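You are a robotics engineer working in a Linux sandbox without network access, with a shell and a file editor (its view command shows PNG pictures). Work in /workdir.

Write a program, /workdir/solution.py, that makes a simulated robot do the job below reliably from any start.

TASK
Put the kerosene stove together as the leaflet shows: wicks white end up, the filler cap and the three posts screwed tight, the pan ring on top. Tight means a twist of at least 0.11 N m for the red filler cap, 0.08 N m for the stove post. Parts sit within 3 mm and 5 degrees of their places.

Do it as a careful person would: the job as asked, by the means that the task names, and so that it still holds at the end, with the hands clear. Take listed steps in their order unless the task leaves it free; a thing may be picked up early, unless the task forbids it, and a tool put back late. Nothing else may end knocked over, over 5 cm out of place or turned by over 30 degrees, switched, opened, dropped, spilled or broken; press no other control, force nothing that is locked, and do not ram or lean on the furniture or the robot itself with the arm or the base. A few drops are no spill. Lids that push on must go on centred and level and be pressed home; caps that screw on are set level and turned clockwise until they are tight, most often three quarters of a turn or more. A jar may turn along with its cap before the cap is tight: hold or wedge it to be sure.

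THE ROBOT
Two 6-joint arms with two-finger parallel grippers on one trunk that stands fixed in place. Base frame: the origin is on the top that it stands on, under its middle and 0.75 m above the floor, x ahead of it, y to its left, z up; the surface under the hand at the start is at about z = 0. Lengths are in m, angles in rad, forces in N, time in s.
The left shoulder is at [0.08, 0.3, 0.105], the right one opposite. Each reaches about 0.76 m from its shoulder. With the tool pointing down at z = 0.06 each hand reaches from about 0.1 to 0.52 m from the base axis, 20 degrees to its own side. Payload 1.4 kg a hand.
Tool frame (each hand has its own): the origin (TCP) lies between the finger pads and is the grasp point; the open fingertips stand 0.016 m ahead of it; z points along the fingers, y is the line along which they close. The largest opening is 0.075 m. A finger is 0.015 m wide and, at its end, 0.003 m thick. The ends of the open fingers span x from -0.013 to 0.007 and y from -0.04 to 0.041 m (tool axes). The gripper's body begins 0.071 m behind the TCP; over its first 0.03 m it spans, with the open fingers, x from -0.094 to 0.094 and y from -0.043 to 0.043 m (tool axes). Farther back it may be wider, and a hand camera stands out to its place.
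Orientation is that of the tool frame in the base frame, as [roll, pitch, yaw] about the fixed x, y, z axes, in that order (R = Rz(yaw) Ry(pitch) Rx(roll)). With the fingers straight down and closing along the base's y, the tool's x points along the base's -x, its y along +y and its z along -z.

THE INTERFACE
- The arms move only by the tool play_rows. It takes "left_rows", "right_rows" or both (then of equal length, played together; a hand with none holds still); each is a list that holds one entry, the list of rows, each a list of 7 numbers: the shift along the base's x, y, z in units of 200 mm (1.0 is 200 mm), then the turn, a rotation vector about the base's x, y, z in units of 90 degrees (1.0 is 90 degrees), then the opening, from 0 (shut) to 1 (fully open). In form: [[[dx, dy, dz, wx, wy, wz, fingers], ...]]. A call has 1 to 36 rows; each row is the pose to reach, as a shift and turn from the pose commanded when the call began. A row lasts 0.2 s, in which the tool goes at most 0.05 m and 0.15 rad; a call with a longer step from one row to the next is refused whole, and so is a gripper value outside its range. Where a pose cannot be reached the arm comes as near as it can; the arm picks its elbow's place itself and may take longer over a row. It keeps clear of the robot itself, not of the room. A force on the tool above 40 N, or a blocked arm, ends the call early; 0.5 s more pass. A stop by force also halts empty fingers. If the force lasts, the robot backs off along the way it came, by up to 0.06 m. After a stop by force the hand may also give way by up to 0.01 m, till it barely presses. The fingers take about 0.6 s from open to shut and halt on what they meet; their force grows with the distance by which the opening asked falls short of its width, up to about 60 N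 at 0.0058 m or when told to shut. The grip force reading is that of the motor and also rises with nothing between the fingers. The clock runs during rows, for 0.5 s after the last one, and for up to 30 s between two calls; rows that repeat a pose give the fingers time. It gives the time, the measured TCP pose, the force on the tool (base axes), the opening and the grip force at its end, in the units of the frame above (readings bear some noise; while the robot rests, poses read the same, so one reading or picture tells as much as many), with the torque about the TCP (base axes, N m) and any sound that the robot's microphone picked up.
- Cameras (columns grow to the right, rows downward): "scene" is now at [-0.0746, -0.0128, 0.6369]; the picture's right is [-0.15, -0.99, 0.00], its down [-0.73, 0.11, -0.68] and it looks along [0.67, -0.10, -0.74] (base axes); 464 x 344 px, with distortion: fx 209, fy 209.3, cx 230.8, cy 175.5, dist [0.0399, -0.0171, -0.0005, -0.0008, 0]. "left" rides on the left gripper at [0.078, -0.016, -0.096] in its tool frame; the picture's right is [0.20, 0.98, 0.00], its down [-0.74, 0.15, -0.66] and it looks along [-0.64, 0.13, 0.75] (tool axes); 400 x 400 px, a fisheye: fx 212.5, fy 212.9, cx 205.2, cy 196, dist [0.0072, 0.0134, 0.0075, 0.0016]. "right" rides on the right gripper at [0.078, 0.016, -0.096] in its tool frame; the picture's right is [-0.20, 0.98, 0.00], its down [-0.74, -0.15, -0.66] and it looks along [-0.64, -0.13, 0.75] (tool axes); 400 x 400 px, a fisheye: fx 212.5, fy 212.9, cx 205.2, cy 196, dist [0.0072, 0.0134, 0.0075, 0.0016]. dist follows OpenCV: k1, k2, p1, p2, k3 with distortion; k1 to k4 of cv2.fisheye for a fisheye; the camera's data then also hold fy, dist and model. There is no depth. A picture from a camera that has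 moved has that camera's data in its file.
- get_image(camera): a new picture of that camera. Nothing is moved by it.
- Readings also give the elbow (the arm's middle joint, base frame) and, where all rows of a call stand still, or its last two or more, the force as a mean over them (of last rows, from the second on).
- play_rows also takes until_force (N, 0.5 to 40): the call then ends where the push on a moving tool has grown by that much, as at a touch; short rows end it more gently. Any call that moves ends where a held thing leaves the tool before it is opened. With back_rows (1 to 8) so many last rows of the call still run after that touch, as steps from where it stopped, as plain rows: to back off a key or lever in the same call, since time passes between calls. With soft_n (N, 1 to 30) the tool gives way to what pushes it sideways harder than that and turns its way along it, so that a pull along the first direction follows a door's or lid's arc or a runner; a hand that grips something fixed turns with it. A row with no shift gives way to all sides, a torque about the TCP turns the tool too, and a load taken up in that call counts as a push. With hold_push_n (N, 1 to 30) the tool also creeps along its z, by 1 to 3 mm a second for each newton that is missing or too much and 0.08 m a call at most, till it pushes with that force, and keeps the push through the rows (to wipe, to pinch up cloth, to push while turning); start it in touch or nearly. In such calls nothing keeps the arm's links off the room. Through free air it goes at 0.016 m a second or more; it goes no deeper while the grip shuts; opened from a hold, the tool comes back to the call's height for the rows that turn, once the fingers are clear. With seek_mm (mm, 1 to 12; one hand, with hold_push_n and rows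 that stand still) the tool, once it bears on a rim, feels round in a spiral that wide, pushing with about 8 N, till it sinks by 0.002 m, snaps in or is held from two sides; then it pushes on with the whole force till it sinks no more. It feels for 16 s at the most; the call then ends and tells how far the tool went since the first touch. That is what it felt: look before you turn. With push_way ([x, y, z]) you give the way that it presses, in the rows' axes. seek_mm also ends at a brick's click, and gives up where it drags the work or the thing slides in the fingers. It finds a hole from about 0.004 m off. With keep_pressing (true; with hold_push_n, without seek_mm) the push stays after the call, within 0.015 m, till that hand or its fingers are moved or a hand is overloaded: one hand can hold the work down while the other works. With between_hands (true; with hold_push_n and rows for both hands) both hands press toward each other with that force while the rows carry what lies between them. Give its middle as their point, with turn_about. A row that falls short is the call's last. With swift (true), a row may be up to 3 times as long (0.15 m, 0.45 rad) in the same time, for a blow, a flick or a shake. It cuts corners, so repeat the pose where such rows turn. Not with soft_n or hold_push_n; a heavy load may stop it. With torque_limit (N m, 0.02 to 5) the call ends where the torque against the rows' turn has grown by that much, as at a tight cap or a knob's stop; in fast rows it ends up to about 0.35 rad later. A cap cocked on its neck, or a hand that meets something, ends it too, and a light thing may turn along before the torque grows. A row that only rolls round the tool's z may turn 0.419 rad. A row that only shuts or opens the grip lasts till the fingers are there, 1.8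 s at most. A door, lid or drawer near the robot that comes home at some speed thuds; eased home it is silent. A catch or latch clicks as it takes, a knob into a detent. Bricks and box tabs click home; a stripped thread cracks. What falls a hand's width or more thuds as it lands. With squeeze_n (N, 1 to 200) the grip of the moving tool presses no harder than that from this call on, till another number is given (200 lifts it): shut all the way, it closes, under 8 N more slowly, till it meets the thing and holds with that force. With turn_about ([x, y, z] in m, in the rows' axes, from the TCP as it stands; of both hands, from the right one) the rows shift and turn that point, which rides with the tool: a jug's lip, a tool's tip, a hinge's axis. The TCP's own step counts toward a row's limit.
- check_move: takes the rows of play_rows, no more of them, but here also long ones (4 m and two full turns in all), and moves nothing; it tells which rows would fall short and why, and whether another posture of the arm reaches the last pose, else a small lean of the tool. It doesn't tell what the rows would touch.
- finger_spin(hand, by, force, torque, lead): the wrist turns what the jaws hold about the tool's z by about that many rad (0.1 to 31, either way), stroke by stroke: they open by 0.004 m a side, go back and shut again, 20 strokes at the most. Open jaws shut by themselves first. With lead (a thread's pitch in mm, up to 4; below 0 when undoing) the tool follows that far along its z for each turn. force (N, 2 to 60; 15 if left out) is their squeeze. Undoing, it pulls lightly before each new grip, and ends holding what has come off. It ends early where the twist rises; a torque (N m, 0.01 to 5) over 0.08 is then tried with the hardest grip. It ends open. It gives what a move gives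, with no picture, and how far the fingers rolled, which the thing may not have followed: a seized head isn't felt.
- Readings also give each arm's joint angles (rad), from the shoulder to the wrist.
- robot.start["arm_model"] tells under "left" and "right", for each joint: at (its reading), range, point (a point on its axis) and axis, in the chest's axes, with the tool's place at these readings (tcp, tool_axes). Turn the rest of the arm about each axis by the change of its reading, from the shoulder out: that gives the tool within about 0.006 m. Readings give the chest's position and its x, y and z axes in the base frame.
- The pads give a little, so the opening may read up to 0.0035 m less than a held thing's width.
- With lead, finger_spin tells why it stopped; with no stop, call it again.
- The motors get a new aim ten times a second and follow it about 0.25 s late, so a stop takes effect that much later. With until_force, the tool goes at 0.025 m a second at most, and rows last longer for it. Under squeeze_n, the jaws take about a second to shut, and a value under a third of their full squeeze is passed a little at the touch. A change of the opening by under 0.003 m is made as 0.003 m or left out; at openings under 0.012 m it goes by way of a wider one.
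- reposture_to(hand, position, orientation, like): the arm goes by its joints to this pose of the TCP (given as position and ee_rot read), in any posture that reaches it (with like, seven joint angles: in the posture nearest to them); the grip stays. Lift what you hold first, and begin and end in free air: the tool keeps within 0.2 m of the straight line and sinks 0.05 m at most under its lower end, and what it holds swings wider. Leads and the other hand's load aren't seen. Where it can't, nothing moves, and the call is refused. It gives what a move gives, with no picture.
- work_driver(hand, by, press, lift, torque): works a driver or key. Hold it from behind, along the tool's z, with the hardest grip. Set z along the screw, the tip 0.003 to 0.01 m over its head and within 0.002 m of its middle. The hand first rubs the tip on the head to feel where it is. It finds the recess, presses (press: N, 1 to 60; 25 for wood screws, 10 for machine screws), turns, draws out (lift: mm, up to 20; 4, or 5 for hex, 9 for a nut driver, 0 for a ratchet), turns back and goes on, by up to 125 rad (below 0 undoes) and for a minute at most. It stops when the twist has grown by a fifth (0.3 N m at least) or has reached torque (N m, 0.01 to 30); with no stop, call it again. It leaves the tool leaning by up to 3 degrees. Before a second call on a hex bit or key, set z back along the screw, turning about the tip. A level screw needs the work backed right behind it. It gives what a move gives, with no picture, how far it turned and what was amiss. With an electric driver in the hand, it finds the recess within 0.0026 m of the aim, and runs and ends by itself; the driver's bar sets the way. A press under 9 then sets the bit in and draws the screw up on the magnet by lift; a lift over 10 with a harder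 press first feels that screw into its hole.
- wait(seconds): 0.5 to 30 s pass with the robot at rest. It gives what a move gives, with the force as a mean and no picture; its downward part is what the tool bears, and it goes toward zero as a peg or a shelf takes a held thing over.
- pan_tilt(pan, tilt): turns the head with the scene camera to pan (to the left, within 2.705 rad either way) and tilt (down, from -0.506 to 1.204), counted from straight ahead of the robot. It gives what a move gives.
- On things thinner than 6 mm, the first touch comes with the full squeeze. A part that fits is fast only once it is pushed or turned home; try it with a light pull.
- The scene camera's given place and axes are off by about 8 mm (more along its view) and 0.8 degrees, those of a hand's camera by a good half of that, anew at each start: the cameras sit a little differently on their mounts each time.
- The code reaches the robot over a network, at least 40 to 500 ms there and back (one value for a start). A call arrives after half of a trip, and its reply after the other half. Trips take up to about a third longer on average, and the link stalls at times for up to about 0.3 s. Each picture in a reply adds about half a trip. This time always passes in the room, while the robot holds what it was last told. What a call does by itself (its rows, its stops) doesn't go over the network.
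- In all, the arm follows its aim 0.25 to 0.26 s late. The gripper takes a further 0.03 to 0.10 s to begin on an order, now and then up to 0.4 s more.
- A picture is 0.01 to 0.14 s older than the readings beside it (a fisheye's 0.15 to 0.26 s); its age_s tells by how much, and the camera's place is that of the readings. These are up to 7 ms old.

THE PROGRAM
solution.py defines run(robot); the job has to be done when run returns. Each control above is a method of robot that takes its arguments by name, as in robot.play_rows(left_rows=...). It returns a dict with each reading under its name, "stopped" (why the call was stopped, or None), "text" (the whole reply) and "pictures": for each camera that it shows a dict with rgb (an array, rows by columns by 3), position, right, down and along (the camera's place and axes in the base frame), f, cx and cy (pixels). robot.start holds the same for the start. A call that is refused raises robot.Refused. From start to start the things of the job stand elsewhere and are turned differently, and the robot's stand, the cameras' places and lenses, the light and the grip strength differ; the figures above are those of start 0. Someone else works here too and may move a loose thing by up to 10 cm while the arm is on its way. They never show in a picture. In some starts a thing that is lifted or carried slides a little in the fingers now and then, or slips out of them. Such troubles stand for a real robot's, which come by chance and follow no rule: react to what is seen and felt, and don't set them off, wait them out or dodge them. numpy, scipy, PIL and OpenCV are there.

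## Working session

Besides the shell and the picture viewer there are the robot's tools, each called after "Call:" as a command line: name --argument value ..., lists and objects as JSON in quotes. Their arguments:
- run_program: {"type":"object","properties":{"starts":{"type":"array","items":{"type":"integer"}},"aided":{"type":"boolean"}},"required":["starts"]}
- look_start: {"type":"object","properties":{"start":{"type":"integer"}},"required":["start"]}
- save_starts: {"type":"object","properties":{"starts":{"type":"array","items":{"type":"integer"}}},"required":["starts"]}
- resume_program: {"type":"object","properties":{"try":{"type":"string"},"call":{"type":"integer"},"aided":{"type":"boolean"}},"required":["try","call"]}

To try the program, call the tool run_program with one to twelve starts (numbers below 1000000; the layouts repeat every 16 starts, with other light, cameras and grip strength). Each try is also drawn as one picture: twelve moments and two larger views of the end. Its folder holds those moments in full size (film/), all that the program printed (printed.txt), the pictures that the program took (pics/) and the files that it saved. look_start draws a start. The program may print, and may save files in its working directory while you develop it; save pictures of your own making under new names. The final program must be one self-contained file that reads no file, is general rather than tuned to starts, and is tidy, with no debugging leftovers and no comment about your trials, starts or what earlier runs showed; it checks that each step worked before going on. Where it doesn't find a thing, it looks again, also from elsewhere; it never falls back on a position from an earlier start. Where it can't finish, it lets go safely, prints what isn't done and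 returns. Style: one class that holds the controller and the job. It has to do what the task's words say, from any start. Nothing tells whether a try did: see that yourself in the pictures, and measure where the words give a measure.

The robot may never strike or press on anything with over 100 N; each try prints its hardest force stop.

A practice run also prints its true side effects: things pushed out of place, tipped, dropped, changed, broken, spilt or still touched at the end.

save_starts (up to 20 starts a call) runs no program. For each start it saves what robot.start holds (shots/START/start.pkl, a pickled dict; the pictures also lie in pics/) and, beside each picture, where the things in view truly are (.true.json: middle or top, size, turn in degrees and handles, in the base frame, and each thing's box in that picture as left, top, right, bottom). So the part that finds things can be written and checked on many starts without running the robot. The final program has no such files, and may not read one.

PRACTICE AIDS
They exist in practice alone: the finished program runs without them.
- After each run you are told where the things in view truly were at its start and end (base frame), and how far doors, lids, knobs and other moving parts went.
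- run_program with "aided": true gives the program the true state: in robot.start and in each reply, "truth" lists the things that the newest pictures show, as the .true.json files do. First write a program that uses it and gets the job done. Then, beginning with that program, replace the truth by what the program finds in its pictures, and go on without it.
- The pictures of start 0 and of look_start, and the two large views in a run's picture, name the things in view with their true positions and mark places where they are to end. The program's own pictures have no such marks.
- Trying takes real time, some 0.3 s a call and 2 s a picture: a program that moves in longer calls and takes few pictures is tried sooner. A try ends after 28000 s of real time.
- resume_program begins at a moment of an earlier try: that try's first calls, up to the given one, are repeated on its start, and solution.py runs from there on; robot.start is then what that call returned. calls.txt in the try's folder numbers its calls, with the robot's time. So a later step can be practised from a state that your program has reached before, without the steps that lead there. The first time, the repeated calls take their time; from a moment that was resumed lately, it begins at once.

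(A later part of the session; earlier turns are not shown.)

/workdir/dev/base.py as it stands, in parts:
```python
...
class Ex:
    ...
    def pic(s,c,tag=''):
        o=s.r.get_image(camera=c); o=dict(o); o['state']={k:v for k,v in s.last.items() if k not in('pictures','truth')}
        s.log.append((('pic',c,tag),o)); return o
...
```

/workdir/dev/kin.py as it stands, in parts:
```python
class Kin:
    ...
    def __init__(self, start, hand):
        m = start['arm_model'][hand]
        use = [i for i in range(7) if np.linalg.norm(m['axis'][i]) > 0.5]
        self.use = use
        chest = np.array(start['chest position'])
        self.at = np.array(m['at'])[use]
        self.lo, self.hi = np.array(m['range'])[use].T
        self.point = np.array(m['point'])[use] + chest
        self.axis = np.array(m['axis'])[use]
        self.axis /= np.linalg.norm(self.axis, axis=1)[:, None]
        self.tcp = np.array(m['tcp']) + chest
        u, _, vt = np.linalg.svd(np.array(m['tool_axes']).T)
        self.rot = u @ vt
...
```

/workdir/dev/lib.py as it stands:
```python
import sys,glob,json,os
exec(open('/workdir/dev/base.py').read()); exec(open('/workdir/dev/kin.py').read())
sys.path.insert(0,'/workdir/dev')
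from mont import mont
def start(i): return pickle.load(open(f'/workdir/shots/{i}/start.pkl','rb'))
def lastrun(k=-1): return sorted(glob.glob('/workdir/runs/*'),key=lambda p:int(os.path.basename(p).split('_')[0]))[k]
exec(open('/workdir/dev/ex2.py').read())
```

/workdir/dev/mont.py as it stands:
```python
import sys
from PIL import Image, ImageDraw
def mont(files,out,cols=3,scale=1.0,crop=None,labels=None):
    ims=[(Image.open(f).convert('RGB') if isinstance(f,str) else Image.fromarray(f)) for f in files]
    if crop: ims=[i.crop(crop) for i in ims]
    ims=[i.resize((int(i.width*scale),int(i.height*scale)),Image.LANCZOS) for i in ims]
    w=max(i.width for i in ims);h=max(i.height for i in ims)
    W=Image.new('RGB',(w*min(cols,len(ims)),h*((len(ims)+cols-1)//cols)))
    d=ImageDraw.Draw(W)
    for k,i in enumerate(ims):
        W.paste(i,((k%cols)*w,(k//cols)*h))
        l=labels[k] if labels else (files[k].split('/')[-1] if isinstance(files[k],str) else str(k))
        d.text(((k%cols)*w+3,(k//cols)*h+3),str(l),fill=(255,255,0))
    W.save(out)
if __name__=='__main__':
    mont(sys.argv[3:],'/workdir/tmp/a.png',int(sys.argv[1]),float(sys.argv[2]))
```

View /workdir/tmp/a.png

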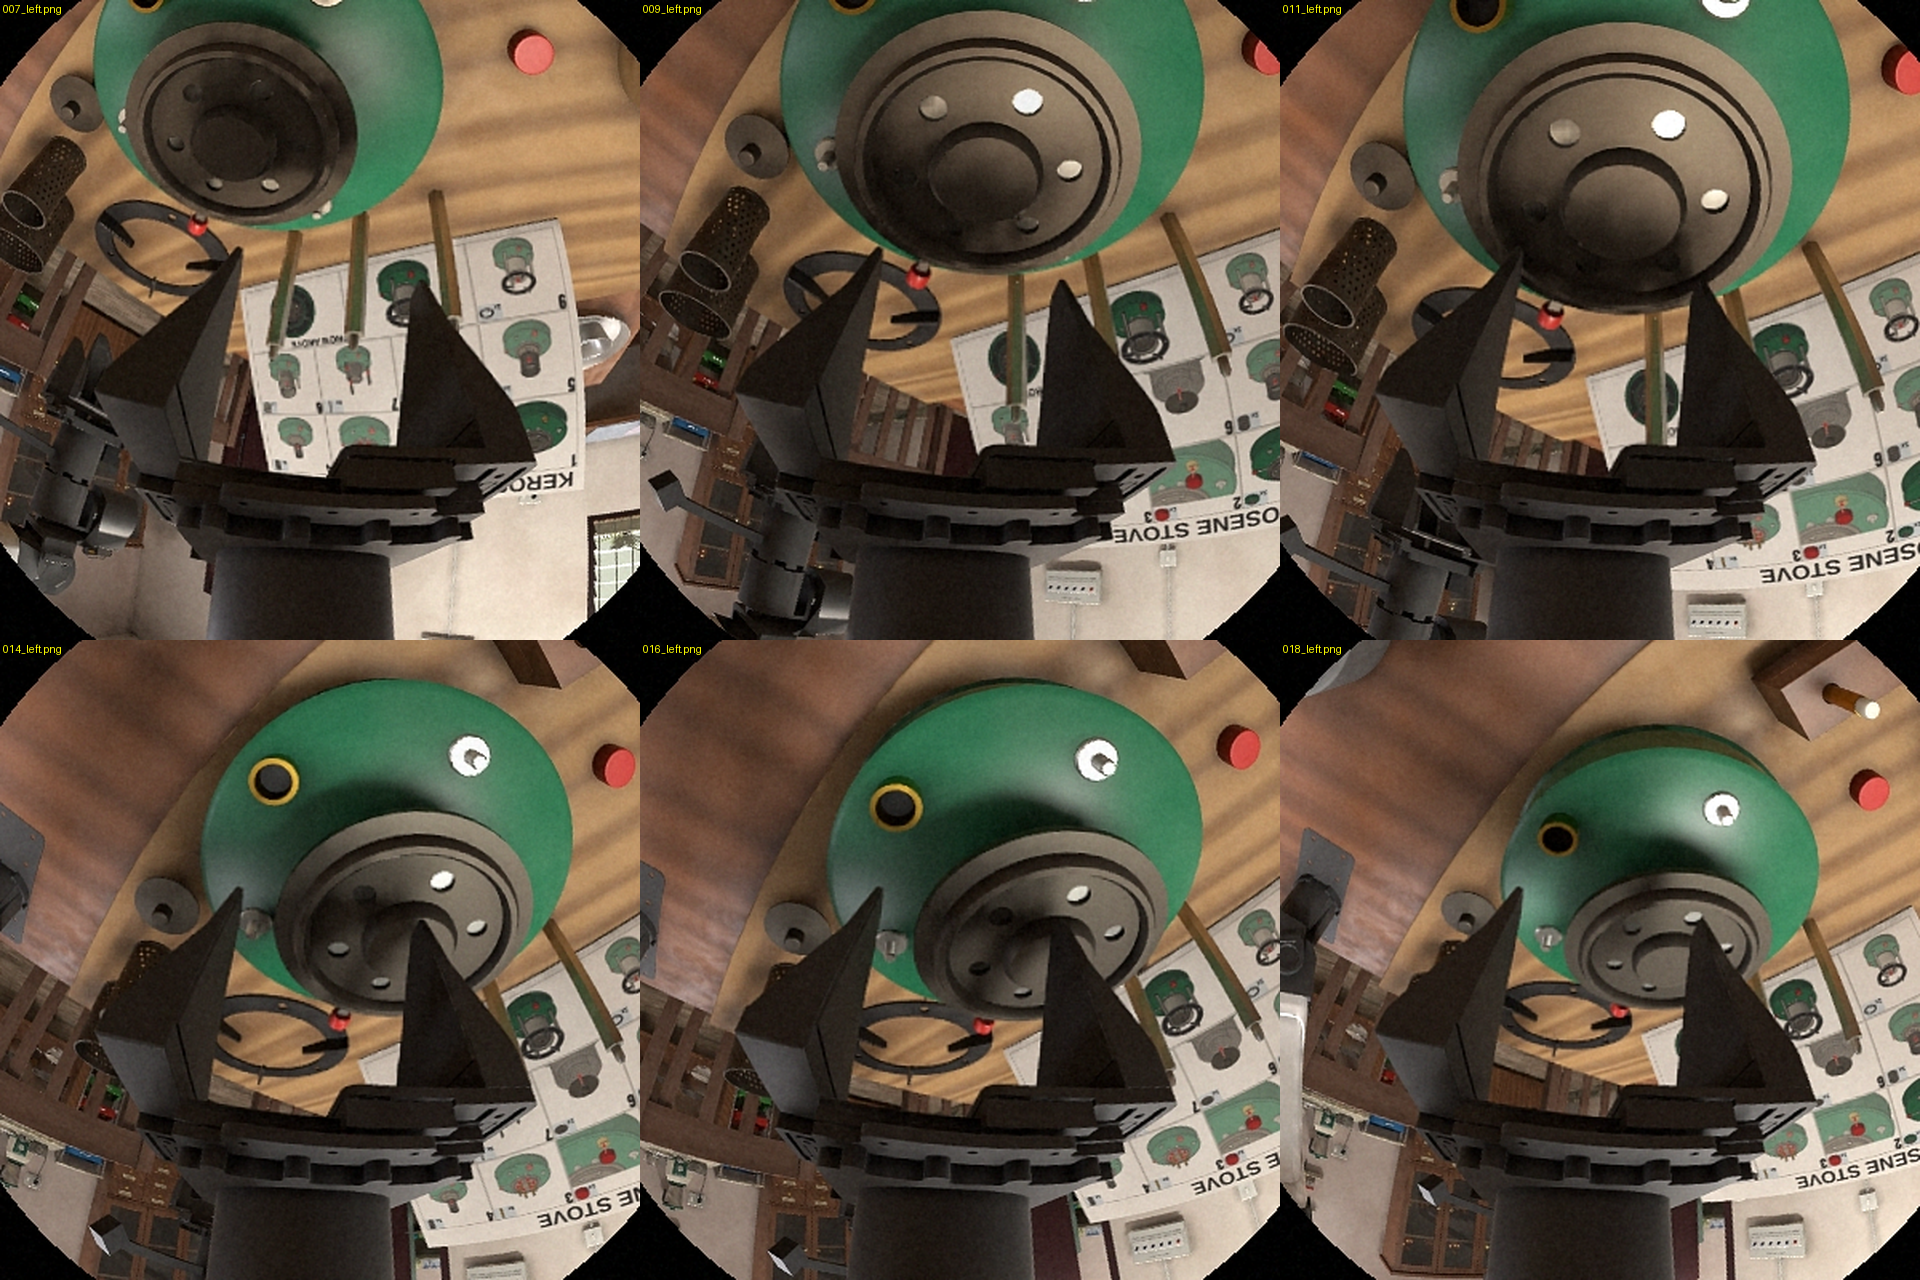

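```bash
cd /workdir; P=runs/003_start1/pics; python3 dev/mont.py 3 1.6 $P/023_left.png $P/030_left.png $P/038_left.png $P/050_right.png $P/056_right.png $P/063_right.png; cp tmp/a.png tmp/b.png; python3 - <<'E'
exec(open('dev/lib.py').read())
P='runs/003_start1/pics/'
ims=[np.array(cv2.imread(P+f)[::-1,::-1,::-1]) for f in ('041_left.png','076_right.png')]
mont(ims,'tmp/a.png',2,2.4,crop=(0,100,400,400))
E
```

```text
(no output)
```

View /workdir/tmp/b.png

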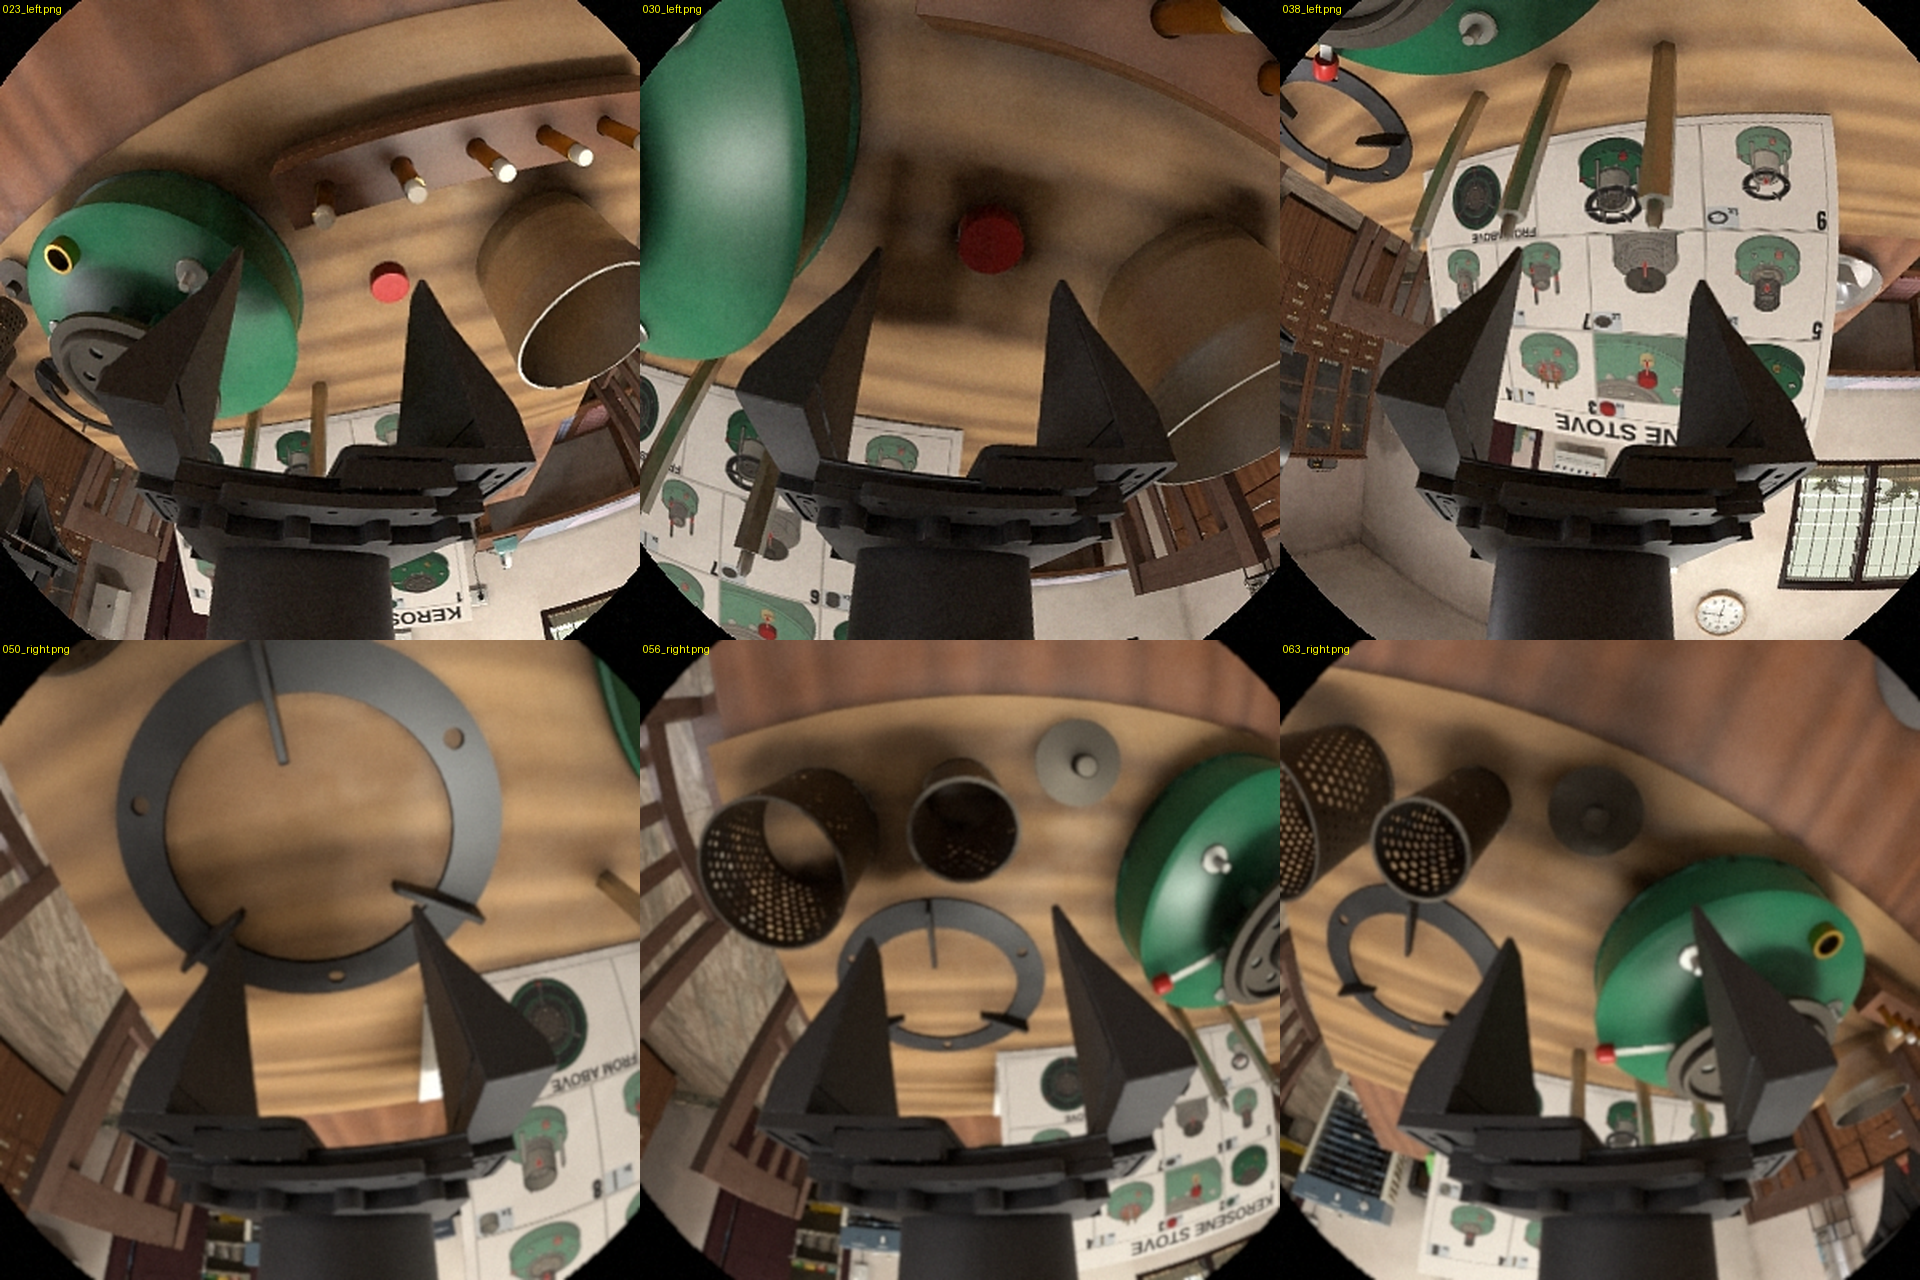

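View /workdir/tmp/a.png

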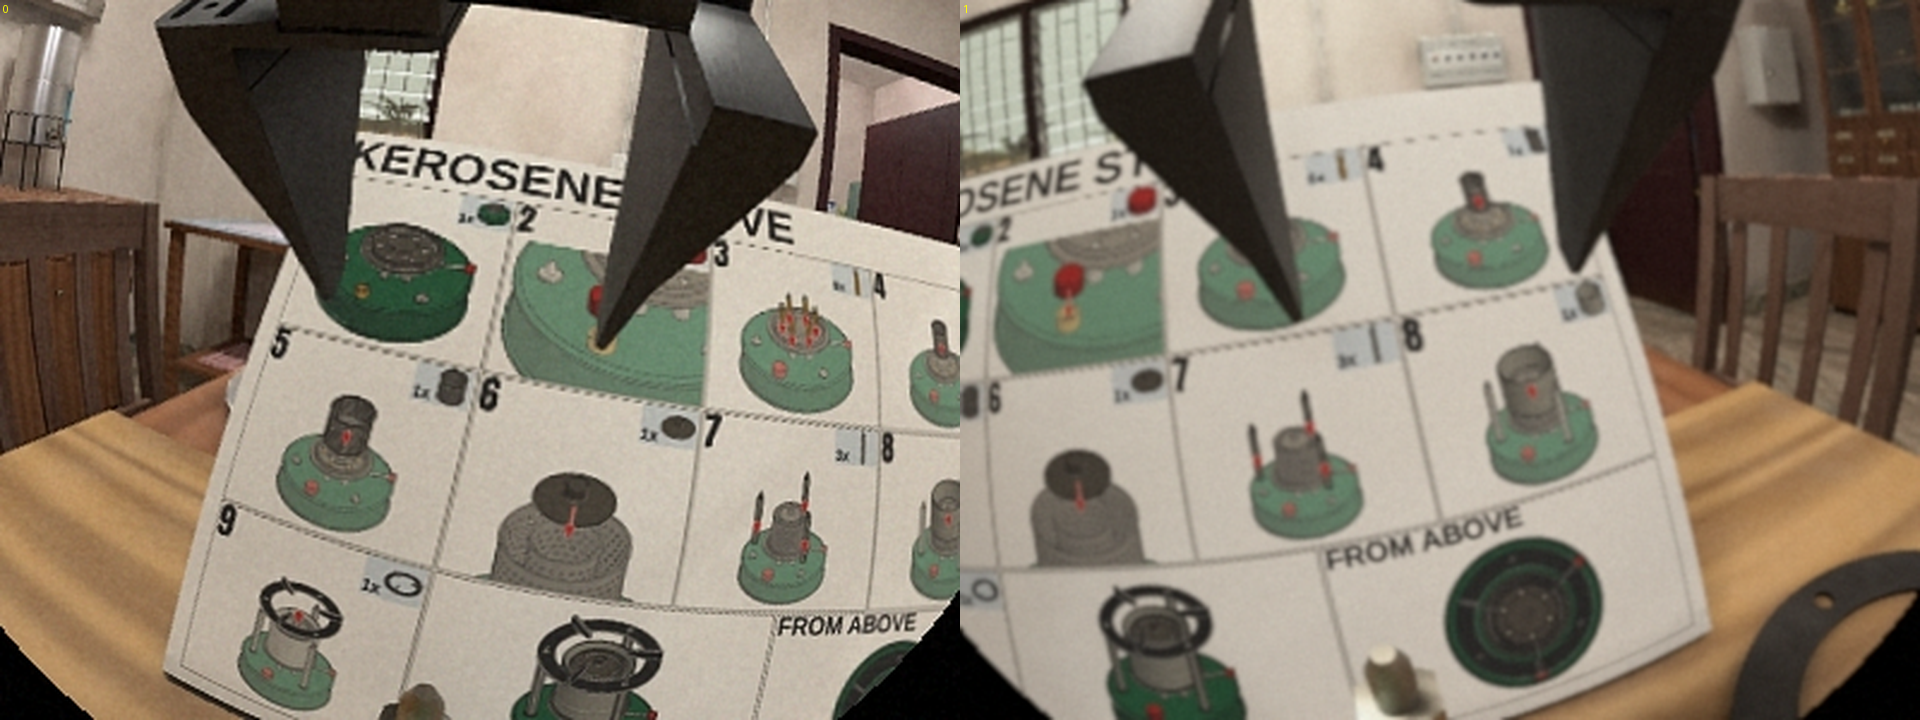

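```bash
cd /workdir; python3 -c "
from PIL import Image
im=Image.open('runs/003_start1/film.png'); print(im.size)
"; ls runs/003_start1/film; P=runs/003_start1/pics; python3 dev/mont.py 3 1.5 $P/082_left.png $P/083_right.png $P/084_scene.png
```

```text
(1280, 1000)
00_0s.png
01_14s.png
02_21s.png
03_31s.png
04_36s.png
05_48s.png
06_53s.png
07_63s.png
08_68s.png
09_79s.png
10_84s.png
11_90s.png
```

View /workdir/runs/003_start1/film.png

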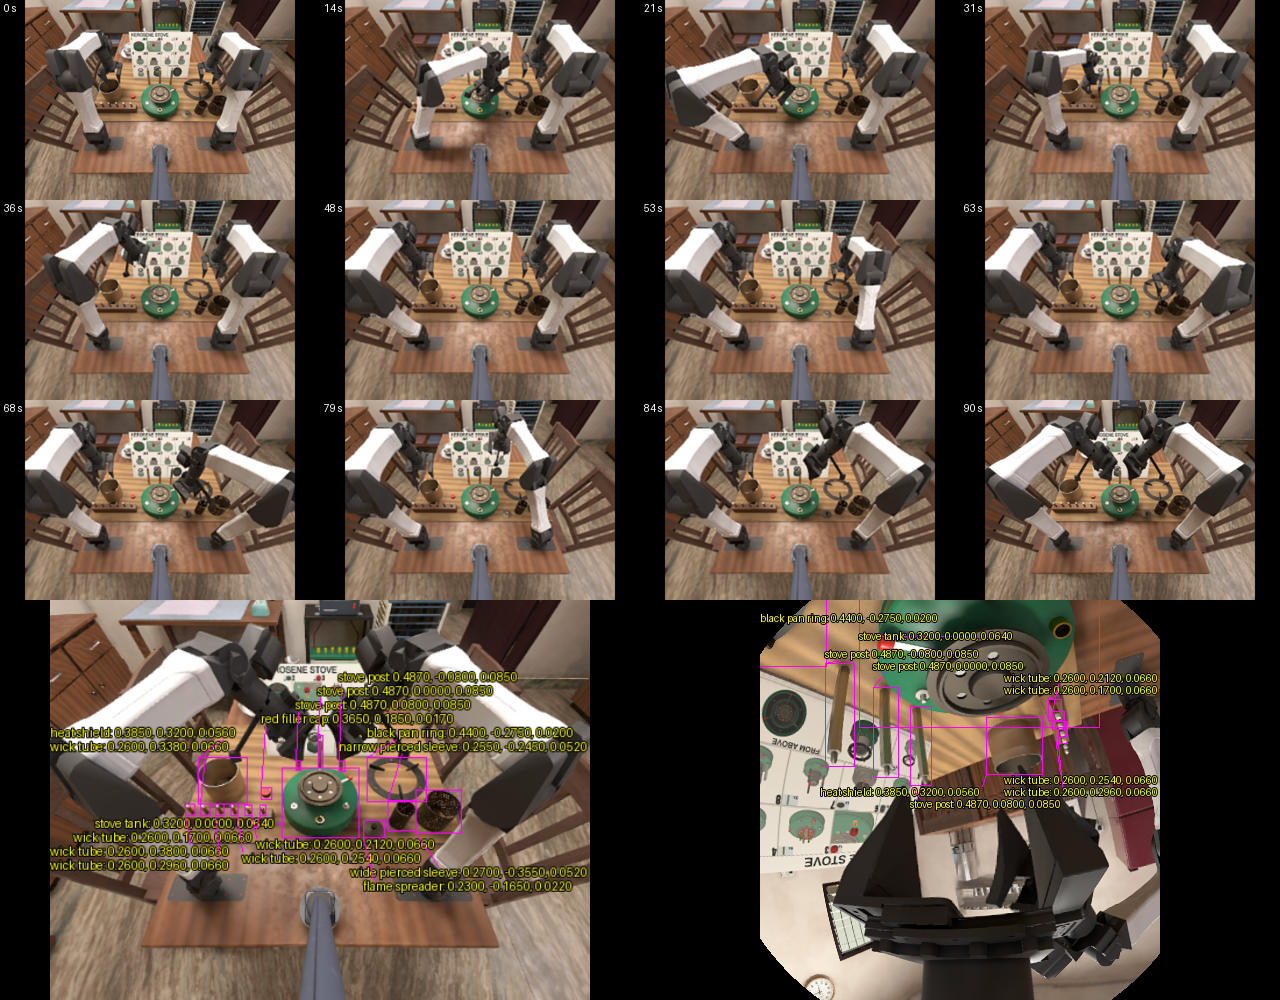

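View /workdir/tmp/a.png

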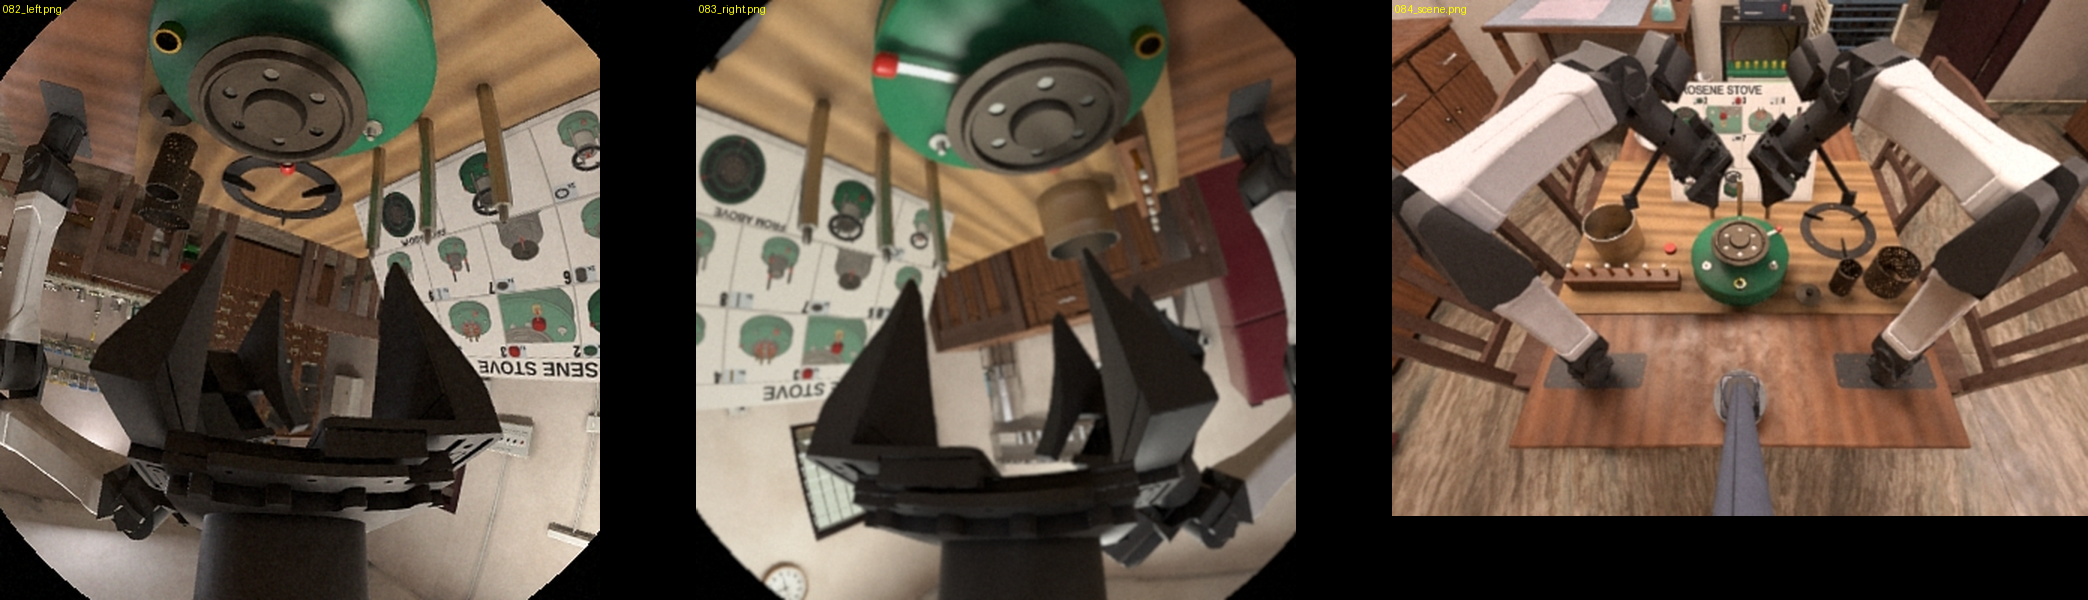

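```bash
cd /workdir
cat > dev/zoom.py <<'E'
import sys,cv2,numpy as np
def zoom(im,x0,y0,x1,y1,s,gamma=0.7,grid=20):
    if isinstance(im,str): im=cv2.imread(im)[:,:,::-1]
    c=np.ascontiguousarray(im[y0:y1,x0:x1]); c=cv2.resize(c,None,fx=s,fy=s,interpolation=cv2.INTER_CUBIC)
    c=(255*(c/255.)**gamma).astype(np.uint8)
    if grid:
        for x in range(-(-x0//grid)*grid,x1,grid):
            X=int((x-x0+.5)*s); cv2.line(c,(X,0),(X,8),(0,255,255)); cv2.putText(c,str(x),(X-10,20),0,0.35,(0,255,255))
        for y in range(-(-y0//grid)*grid,y1,grid):
            Y=int((y-y0+.5)*s); cv2.line(c,(0,Y),(8,Y),(0,255,255)); cv2.putText(c,str(y),(10,Y+4),0,0.35,(0,255,255))
    return c
E
echo "from zoom import zoom" >> dev/lib.py
python3 - <<'E'
exec(open('dev/lib.py').read())
P='runs/003_start1/pics/'
mont([zoom(P+'011_left.png',90,0,340,210,4),zoom(P+'014_left.png',120,20,370,250,4)],'tmp/a.png',2)
E
```

```text
(no output)
```

View /workdir/tmp/a.png

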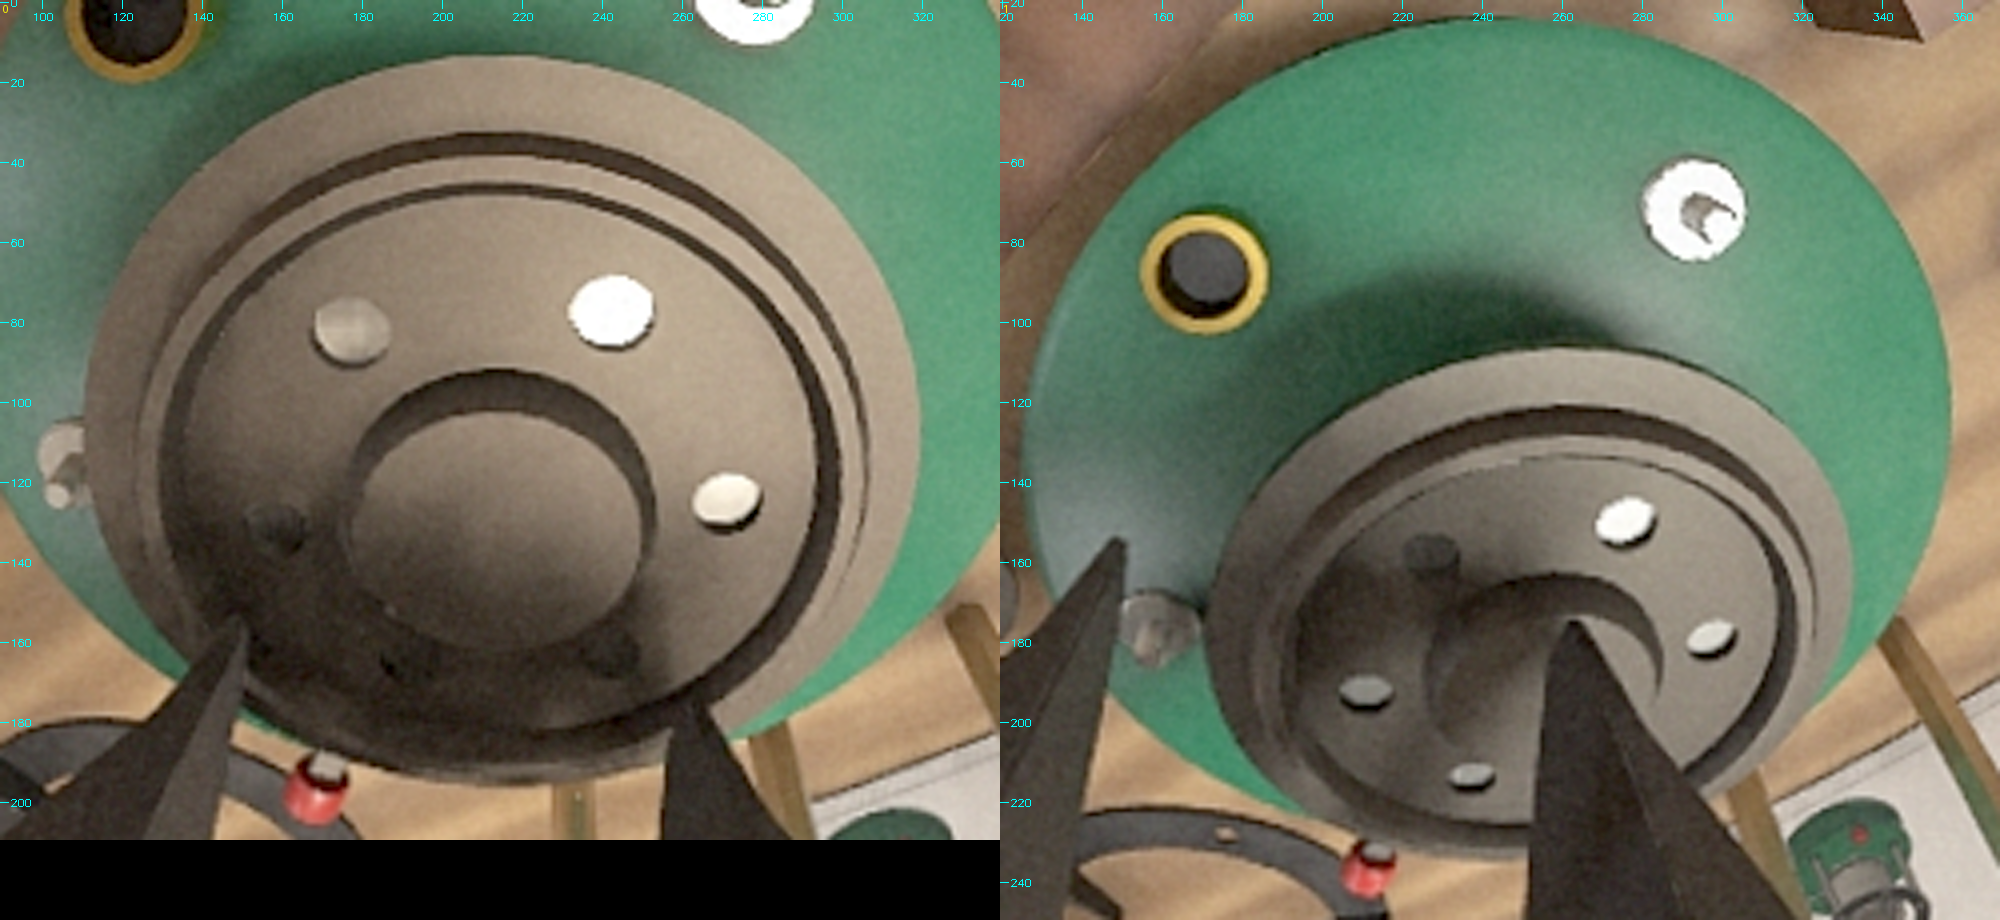

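```bash
cd /workdir; cat > dev/cam.py <<'E'
class Cam:
    def __init__(s, pic):
        s.rgb = pic['rgb']; s.pos=np.array(pic['position'],float)
        u,_,vt=np.linalg.svd(np.array([pic['right'],pic['down'],pic['along']],float).T); s.R=u@vt
        s.f=np.array([pic['f'],pic['fy']]); s.c=np.array([pic['cx'],pic['cy']]); s.k=np.array(pic['dist']); s.fish=pic['model']=='fisheye'
        s.pos0=s.pos.copy(); s.R0=s.R.copy()
    def pix(s,X):
        k=s.k
        if s.fish:
            r=np.hypot(X[...,0],X[...,1])+1e-12; t=np.arctan2(r,X[...,2]); t2=t*t
            d=t*(1+t2*(k[0]+t2*(k[1]+t2*(k[2]+t2*k[3]))))
            return X[...,:2]*(d/r)[...,None]*s.f+s.c
        x,y=X[...,0]/X[...,2],X[...,1]/X[...,2]; r2=x*x+y*y; g=1+r2*(k[0]+r2*(k[1]+r2*k[4]))
        return np.stack([x*g+2*k[2]*x*y+k[3]*(r2+2*x*x),y*g+k[2]*(r2+2*y*y)+2*k[3]*x*y],-1)*s.f+s.c
    def proj(s,P,pos=None,R=None):
        return s.pix((np.asarray(P,float)-(s.pos if pos is None else pos))@(s.R if R is None else R))
    def rayc(s,uv):
        m=(np.asarray(uv,float)-s.c)/s.f; k=s.k
        if s.fish:
            d=np.linalg.norm(m,axis=-1)+1e-12; t=d.copy()
            for _ in range(12):
                t2=t*t; t=d/(1+t2*(k[0]+t2*(k[1]+t2*(k[2]+t2*k[3]))))
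            return np.concatenate([m*(np.sin(t)/d)[...,None],np.cos(t)[...,None]],-1)
        X=np.concatenate([m,np.ones(m.shape[:-1]+(1,))],-1)
        for _ in range(12): X[...,:2]+=(np.asarray(uv)-s.pix(X))/s.f
        return X/np.linalg.norm(X,axis=-1,keepdims=True)
    def ray(s,uv): return s.rayc(uv)@s.R.T
    def onz(s,uv,z):
        d=s.ray(uv); return s.pos+d*((z-s.pos[2])/d[...,2])[...,None]
def circ(c,r,n=60,a0=0,a1=2*np.pi):
    a=a0+(a1-a0)*(np.arange(n)+.5)/n
    return np.array(c)+r*np.stack([np.cos(a),np.sin(a),0*a],1), np.stack([-np.sin(a),np.cos(a),0*a],1)
def loadcam(f):
    j=json.load(open(f.replace('.png','.json'))); j['rgb']=np.ascontiguousarray(cv2.imread(f)[:,:,::-1]); return Cam(j)
def overlay(cam,Ps,box=None,s=3,gamma=0.7,cols=None):
    H,W=cam.rgb.shape[:2]
    x0,y0,x1,y1=box or (0,0,W,H)
    z=zoom(cam.rgb,x0,y0,x1,y1,s,gamma)
    C=cols or [(255,0,255),(0,255,255),(255,255,0),(255,0,0),(0,80,255)]
    for i,P in enumerate(Ps):
        P=np.atleast_2d(P); uv=cam.proj(P) if P.shape[1]==3 else P
        for u,v in uv:
            if np.isfinite(u) and abs(u)<2000 and abs(v)<2000: cv2.circle(z,(int((u-x0+.5)*s*16-8),int((v-y0+.5)*s*16-8)),16,C[i%len(C)],-1,cv2.LINE_AA,4)
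    return z
E
echo "exec(open('/workdir/dev/cam.py').read())" >> dev/lib.py
cat > dev/g1.py <<'E'
exec(open('dev/lib.py').read())
from scipy.optimize import least_squares
P='runs/003_start1/pics/'
# manual points (name -> pixel)
def z4(x0,y0,ox,s,d): return {k:(x0+(v[0]-ox)/s-.5,y0+v[1]/s-.5) for k,v in d.items()}
def m16(ox,oy,d,s=1.6): return {k:((v[0]-ox)/s-.5,(v[1]-oy)/s-.5) for k,v in d.items()}
obs={
'011_left':{**z4(90,0,0,4,{'h3':(352,331),'h2':(612,312),'h1':(727,502),'h0':(612,655),'h4':(275,527),'s2':(58,494),'boss':(497,538)}),**m16(1280,0,{'p0':(1877,410)})},
'014_left':{**z4(120,20,1000,4,{'h3':(1432,554),'h2':(1626,522),'h1':(1712,639),'h5':(1472,778),'h4':(1367,693),'neck':(1204,274),'s1':(1720,226),'s2':(1155,655)}),**m16(0,640,{'cap':(617,767),'p0':(619,1063),'knob':(162,913)})},
'009_left':m16(640,0,{'h3':(933,107),'h2':(1027,102),'h1':(1070,169),'h0':(1026,223),'s2':(821,166),'p0':(1226,374),'knob':(749,157),'boss':(985,176)}),
'018_left':m16(1280,640,{'neck':(1557,839),'s1':(1727,817),'cap':(1871,791),'w0':(1868,710),'h2':(1693,917),'h4':(1615,965),'s2':(1545,944),'knob':(1466,921),'p0':(1853,1047)}),
'007_left':m16(0,0,{'h1':(270,185),'h0':(215,184),'h5':(176,144),'h4':(192,92),'cap':(532,54),'s0':(317,216),'knob':(66,105),'p2':(273,355),'p1':(352,346)}),
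'023_left':m16(0,0,{'neck':(58,258),'w0':(323,215),'w1':(418,194),'w2':(507,173),'w3':(583,157),'cap':(391,286),'s1':(184,285)}),
'082_left':m16(0,0,{'neck':(166,39),'h2':(272,75),'h1':(318,98),'h3':(230,93),'h4':(238,125),'h0':(314,133),'s0':(368,136),'p0':(505,217),'p1':(429,241),'p2':(375,255)},1.5),
'083_right':m16(696,0,{'neck':(1151,45),'h5':(1046,83),'h0':(996,109),'h1':(998,137),'h4':(1087,100),'h3':(1078,130),'s0':(940,150),'p2':(807,243),'p1':(886,259),'p0':(944,275)},1.5),
}
cams={k:loadcam(P+k+'.png') for k in obs}
def pts(g):
    Rh,zh,Rs,zs,Rn,zn=g; c=np.array([.32,0,0]); d={}
    for i in range(6): d['h%d'%i]=c+[Rh*np.cos(i*60*D),Rh*np.sin(i*60*D),zh]
    for i in range(3): d['s%d'%i]=c+[Rs*np.cos(i*120*D),Rs*np.sin(i*120*D),zs]; d['p%d'%i]=np.array([.487,.08-.08*i,.161])
    for i in range(6): d['w%d'%i]=np.array([.26,.17+.042*i,.096])
    d['neck']=c+[-Rn,0,zn]; d['cap']=np.array([.365,.185,.025]); d['knob']=np.array([.23,-.165,.034]); d['boss']=c+[0,0,.118]
    return d
def res(x):
    d=pts(x[:6]); r=[]
    for i,k in enumerate(obs):
        c=cams[k]; y=x[6+6*i:12+6*i]; c.pos=c.pos0+y[:3]; c.R=Rot.from_rotvec(y[3:]).as_matrix()@c.R0
        for n,uv in obs[k].items(): r+=list(c.proj(d[n])-uv)
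    return np.array(r)
x=np.r_[.038,.11,.09,.085,.09,.08,np.zeros(6*len(obs))]
S=least_squares(res,x,loss='soft_l1',x_scale=0.01); r=res(S.x)
print(S.x[:6],np.sqrt(np.mean(r**2)))
j=0
for i,k in enumerate(obs):
    y=S.x[6+6*i:12+6*i]; n=len(obs[k]); e=np.linalg.norm(r[j:j+2*n].reshape(-1,2),axis=1); j+=2*n
    print(k,(y[:3]*1000).round(1),(y[3:]/D).round(2),{a:round(b,1) for a,b in zip(obs[k],e) if b>1.2})
pickle.dump({k:(c.pos,c.R) for k,c in cams.items()},open('tmp/g1.pkl','wb'))
c=cams['011_left']
def rad(X,Y,z): 
    p=c.onz(np.array([90+X/4-.5,Y/4-.5]),z); return round(np.hypot(p[0]-.32,p[1])*1000,1)
for n,L in {'flange':[(510,55),(85,430),(921,420),(520,786)],'bosstop':[(500,410),(643,520),(350,520),(500,652)],'bossbase':[(505,368),(657,510)],'ringob':[(510,131),(870,450)],'ringot':[(510,157),(865,460)],'ringit':[(510,183),(842,460)],'ringib':[(510,194),(818,460)]}.items():
    print(n,[(z,[float(rad(*p,z)) for p in L]) for z in (.108,.11,.114,.118)])
E
python3 dev/g1.py
```

```text
[0.0362 0.1123 0.0908 0.0878 0.0974 0.0845] 6.849204307318699
011_left [-0.  -0.6  8.5] [0.29 1.39 1.23] {'boss': np.float64(2.3)}
014_left [-0.4 -0.8  8.9] [0.27 1.01 1.19] {'s2': np.float64(1.5), 'cap': np.float64(1.5), 'p0': np.float64(2.1), 'knob': np.float64(1.2)}
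009_left [ 1.6 -1.3 10.5] [0.81 1.99 1.1 ] {}
018_left [-5.7  1.1  7.1] [-0.23 -0.35  0.89] {'h4': np.float64(1.9)}
007_left [2.1 7.  6.1] [-1.61  1.3   1.18] {'h1': np.float64(29.3), 'h0': np.float64(28.4), 'h5': np.float64(29.4), 'h4': np.float64(33.6), 's0': np.float64(4.3), 'p2': np.float64(5.5), 'p1': np.float64(5.0)}
023_left [-1.3 -0.9  8.5] [-0.97  0.23  1.17] {'w0': np.float64(2.3), 'w1': np.float64(1.2)}
082_left [-5.2  2.2  7.5] [0.4  0.67 0.72] {'neck': np.float64(1.4), 'h0': np.float64(2.2), 's0': np.float64(2.8), 'p1': np.float64(1.2), 'p2': np.float64(2.0)}
083_right [ 96.1 -31.4 -28. ] [ 8.5  13.3  16.39] {'h5': np.float64(8.3), 'h0': np.float64(18.4), 'h1': np.float64(30.7), 'h4': np.float64(19.8), 'h3': np.float64(32.0), 's0': np.float64(9.7), 'p1': np.float64(2.5), 'p0': np.float64(9.7)}
flange [(0.108, [67.6, 69.6, 69.8, 72.2]), (0.11, [67.7, 68.7, 69.0, 69.9]), (0.114, [67.8, 66.9, 67.5, 65.1]), (0.118, [67.9, 65.2, 66.1, 60.4])]
bosstop [(0.108, [15.4, 24.1, 25.1, 33.6]), (0.11, [16.3, 23.6, 24.5, 31.8]), (0.114, [18.1, 22.8, 23.4, 28.4]), (0.118, [19.9, 22.2, 22.5, 24.9])]
bossbase [(0.108, [22.4, 26.0]), (0.11, [23.2, 25.6]), (0.114, [24.8, 24.9]), (0.118, [26.4, 24.4])]
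ringob [(0.108, [57.4, 61.0]), (0.11, [57.6, 60.3]), (0.114, [58.1, 59.0]), (0.118, [58.5, 57.7])]
ringot [(0.108, [53.8, 60.3]), (0.11, [54.1, 59.5]), (0.114, [54.7, 58.1]), (0.118, [55.2, 56.8])]
ringit [(0.108, [50.2, 56.3]), (0.11, [50.6, 55.6]), (0.114, [51.2, 54.4]), (0.118, [51.9, 53.2])]
ringib [(0.108, [48.7, 52.2]), (0.11, [49.0, 51.6]), (0.114, [49.8, 50.5]), (0.118, [50.5, 49.5])]
```

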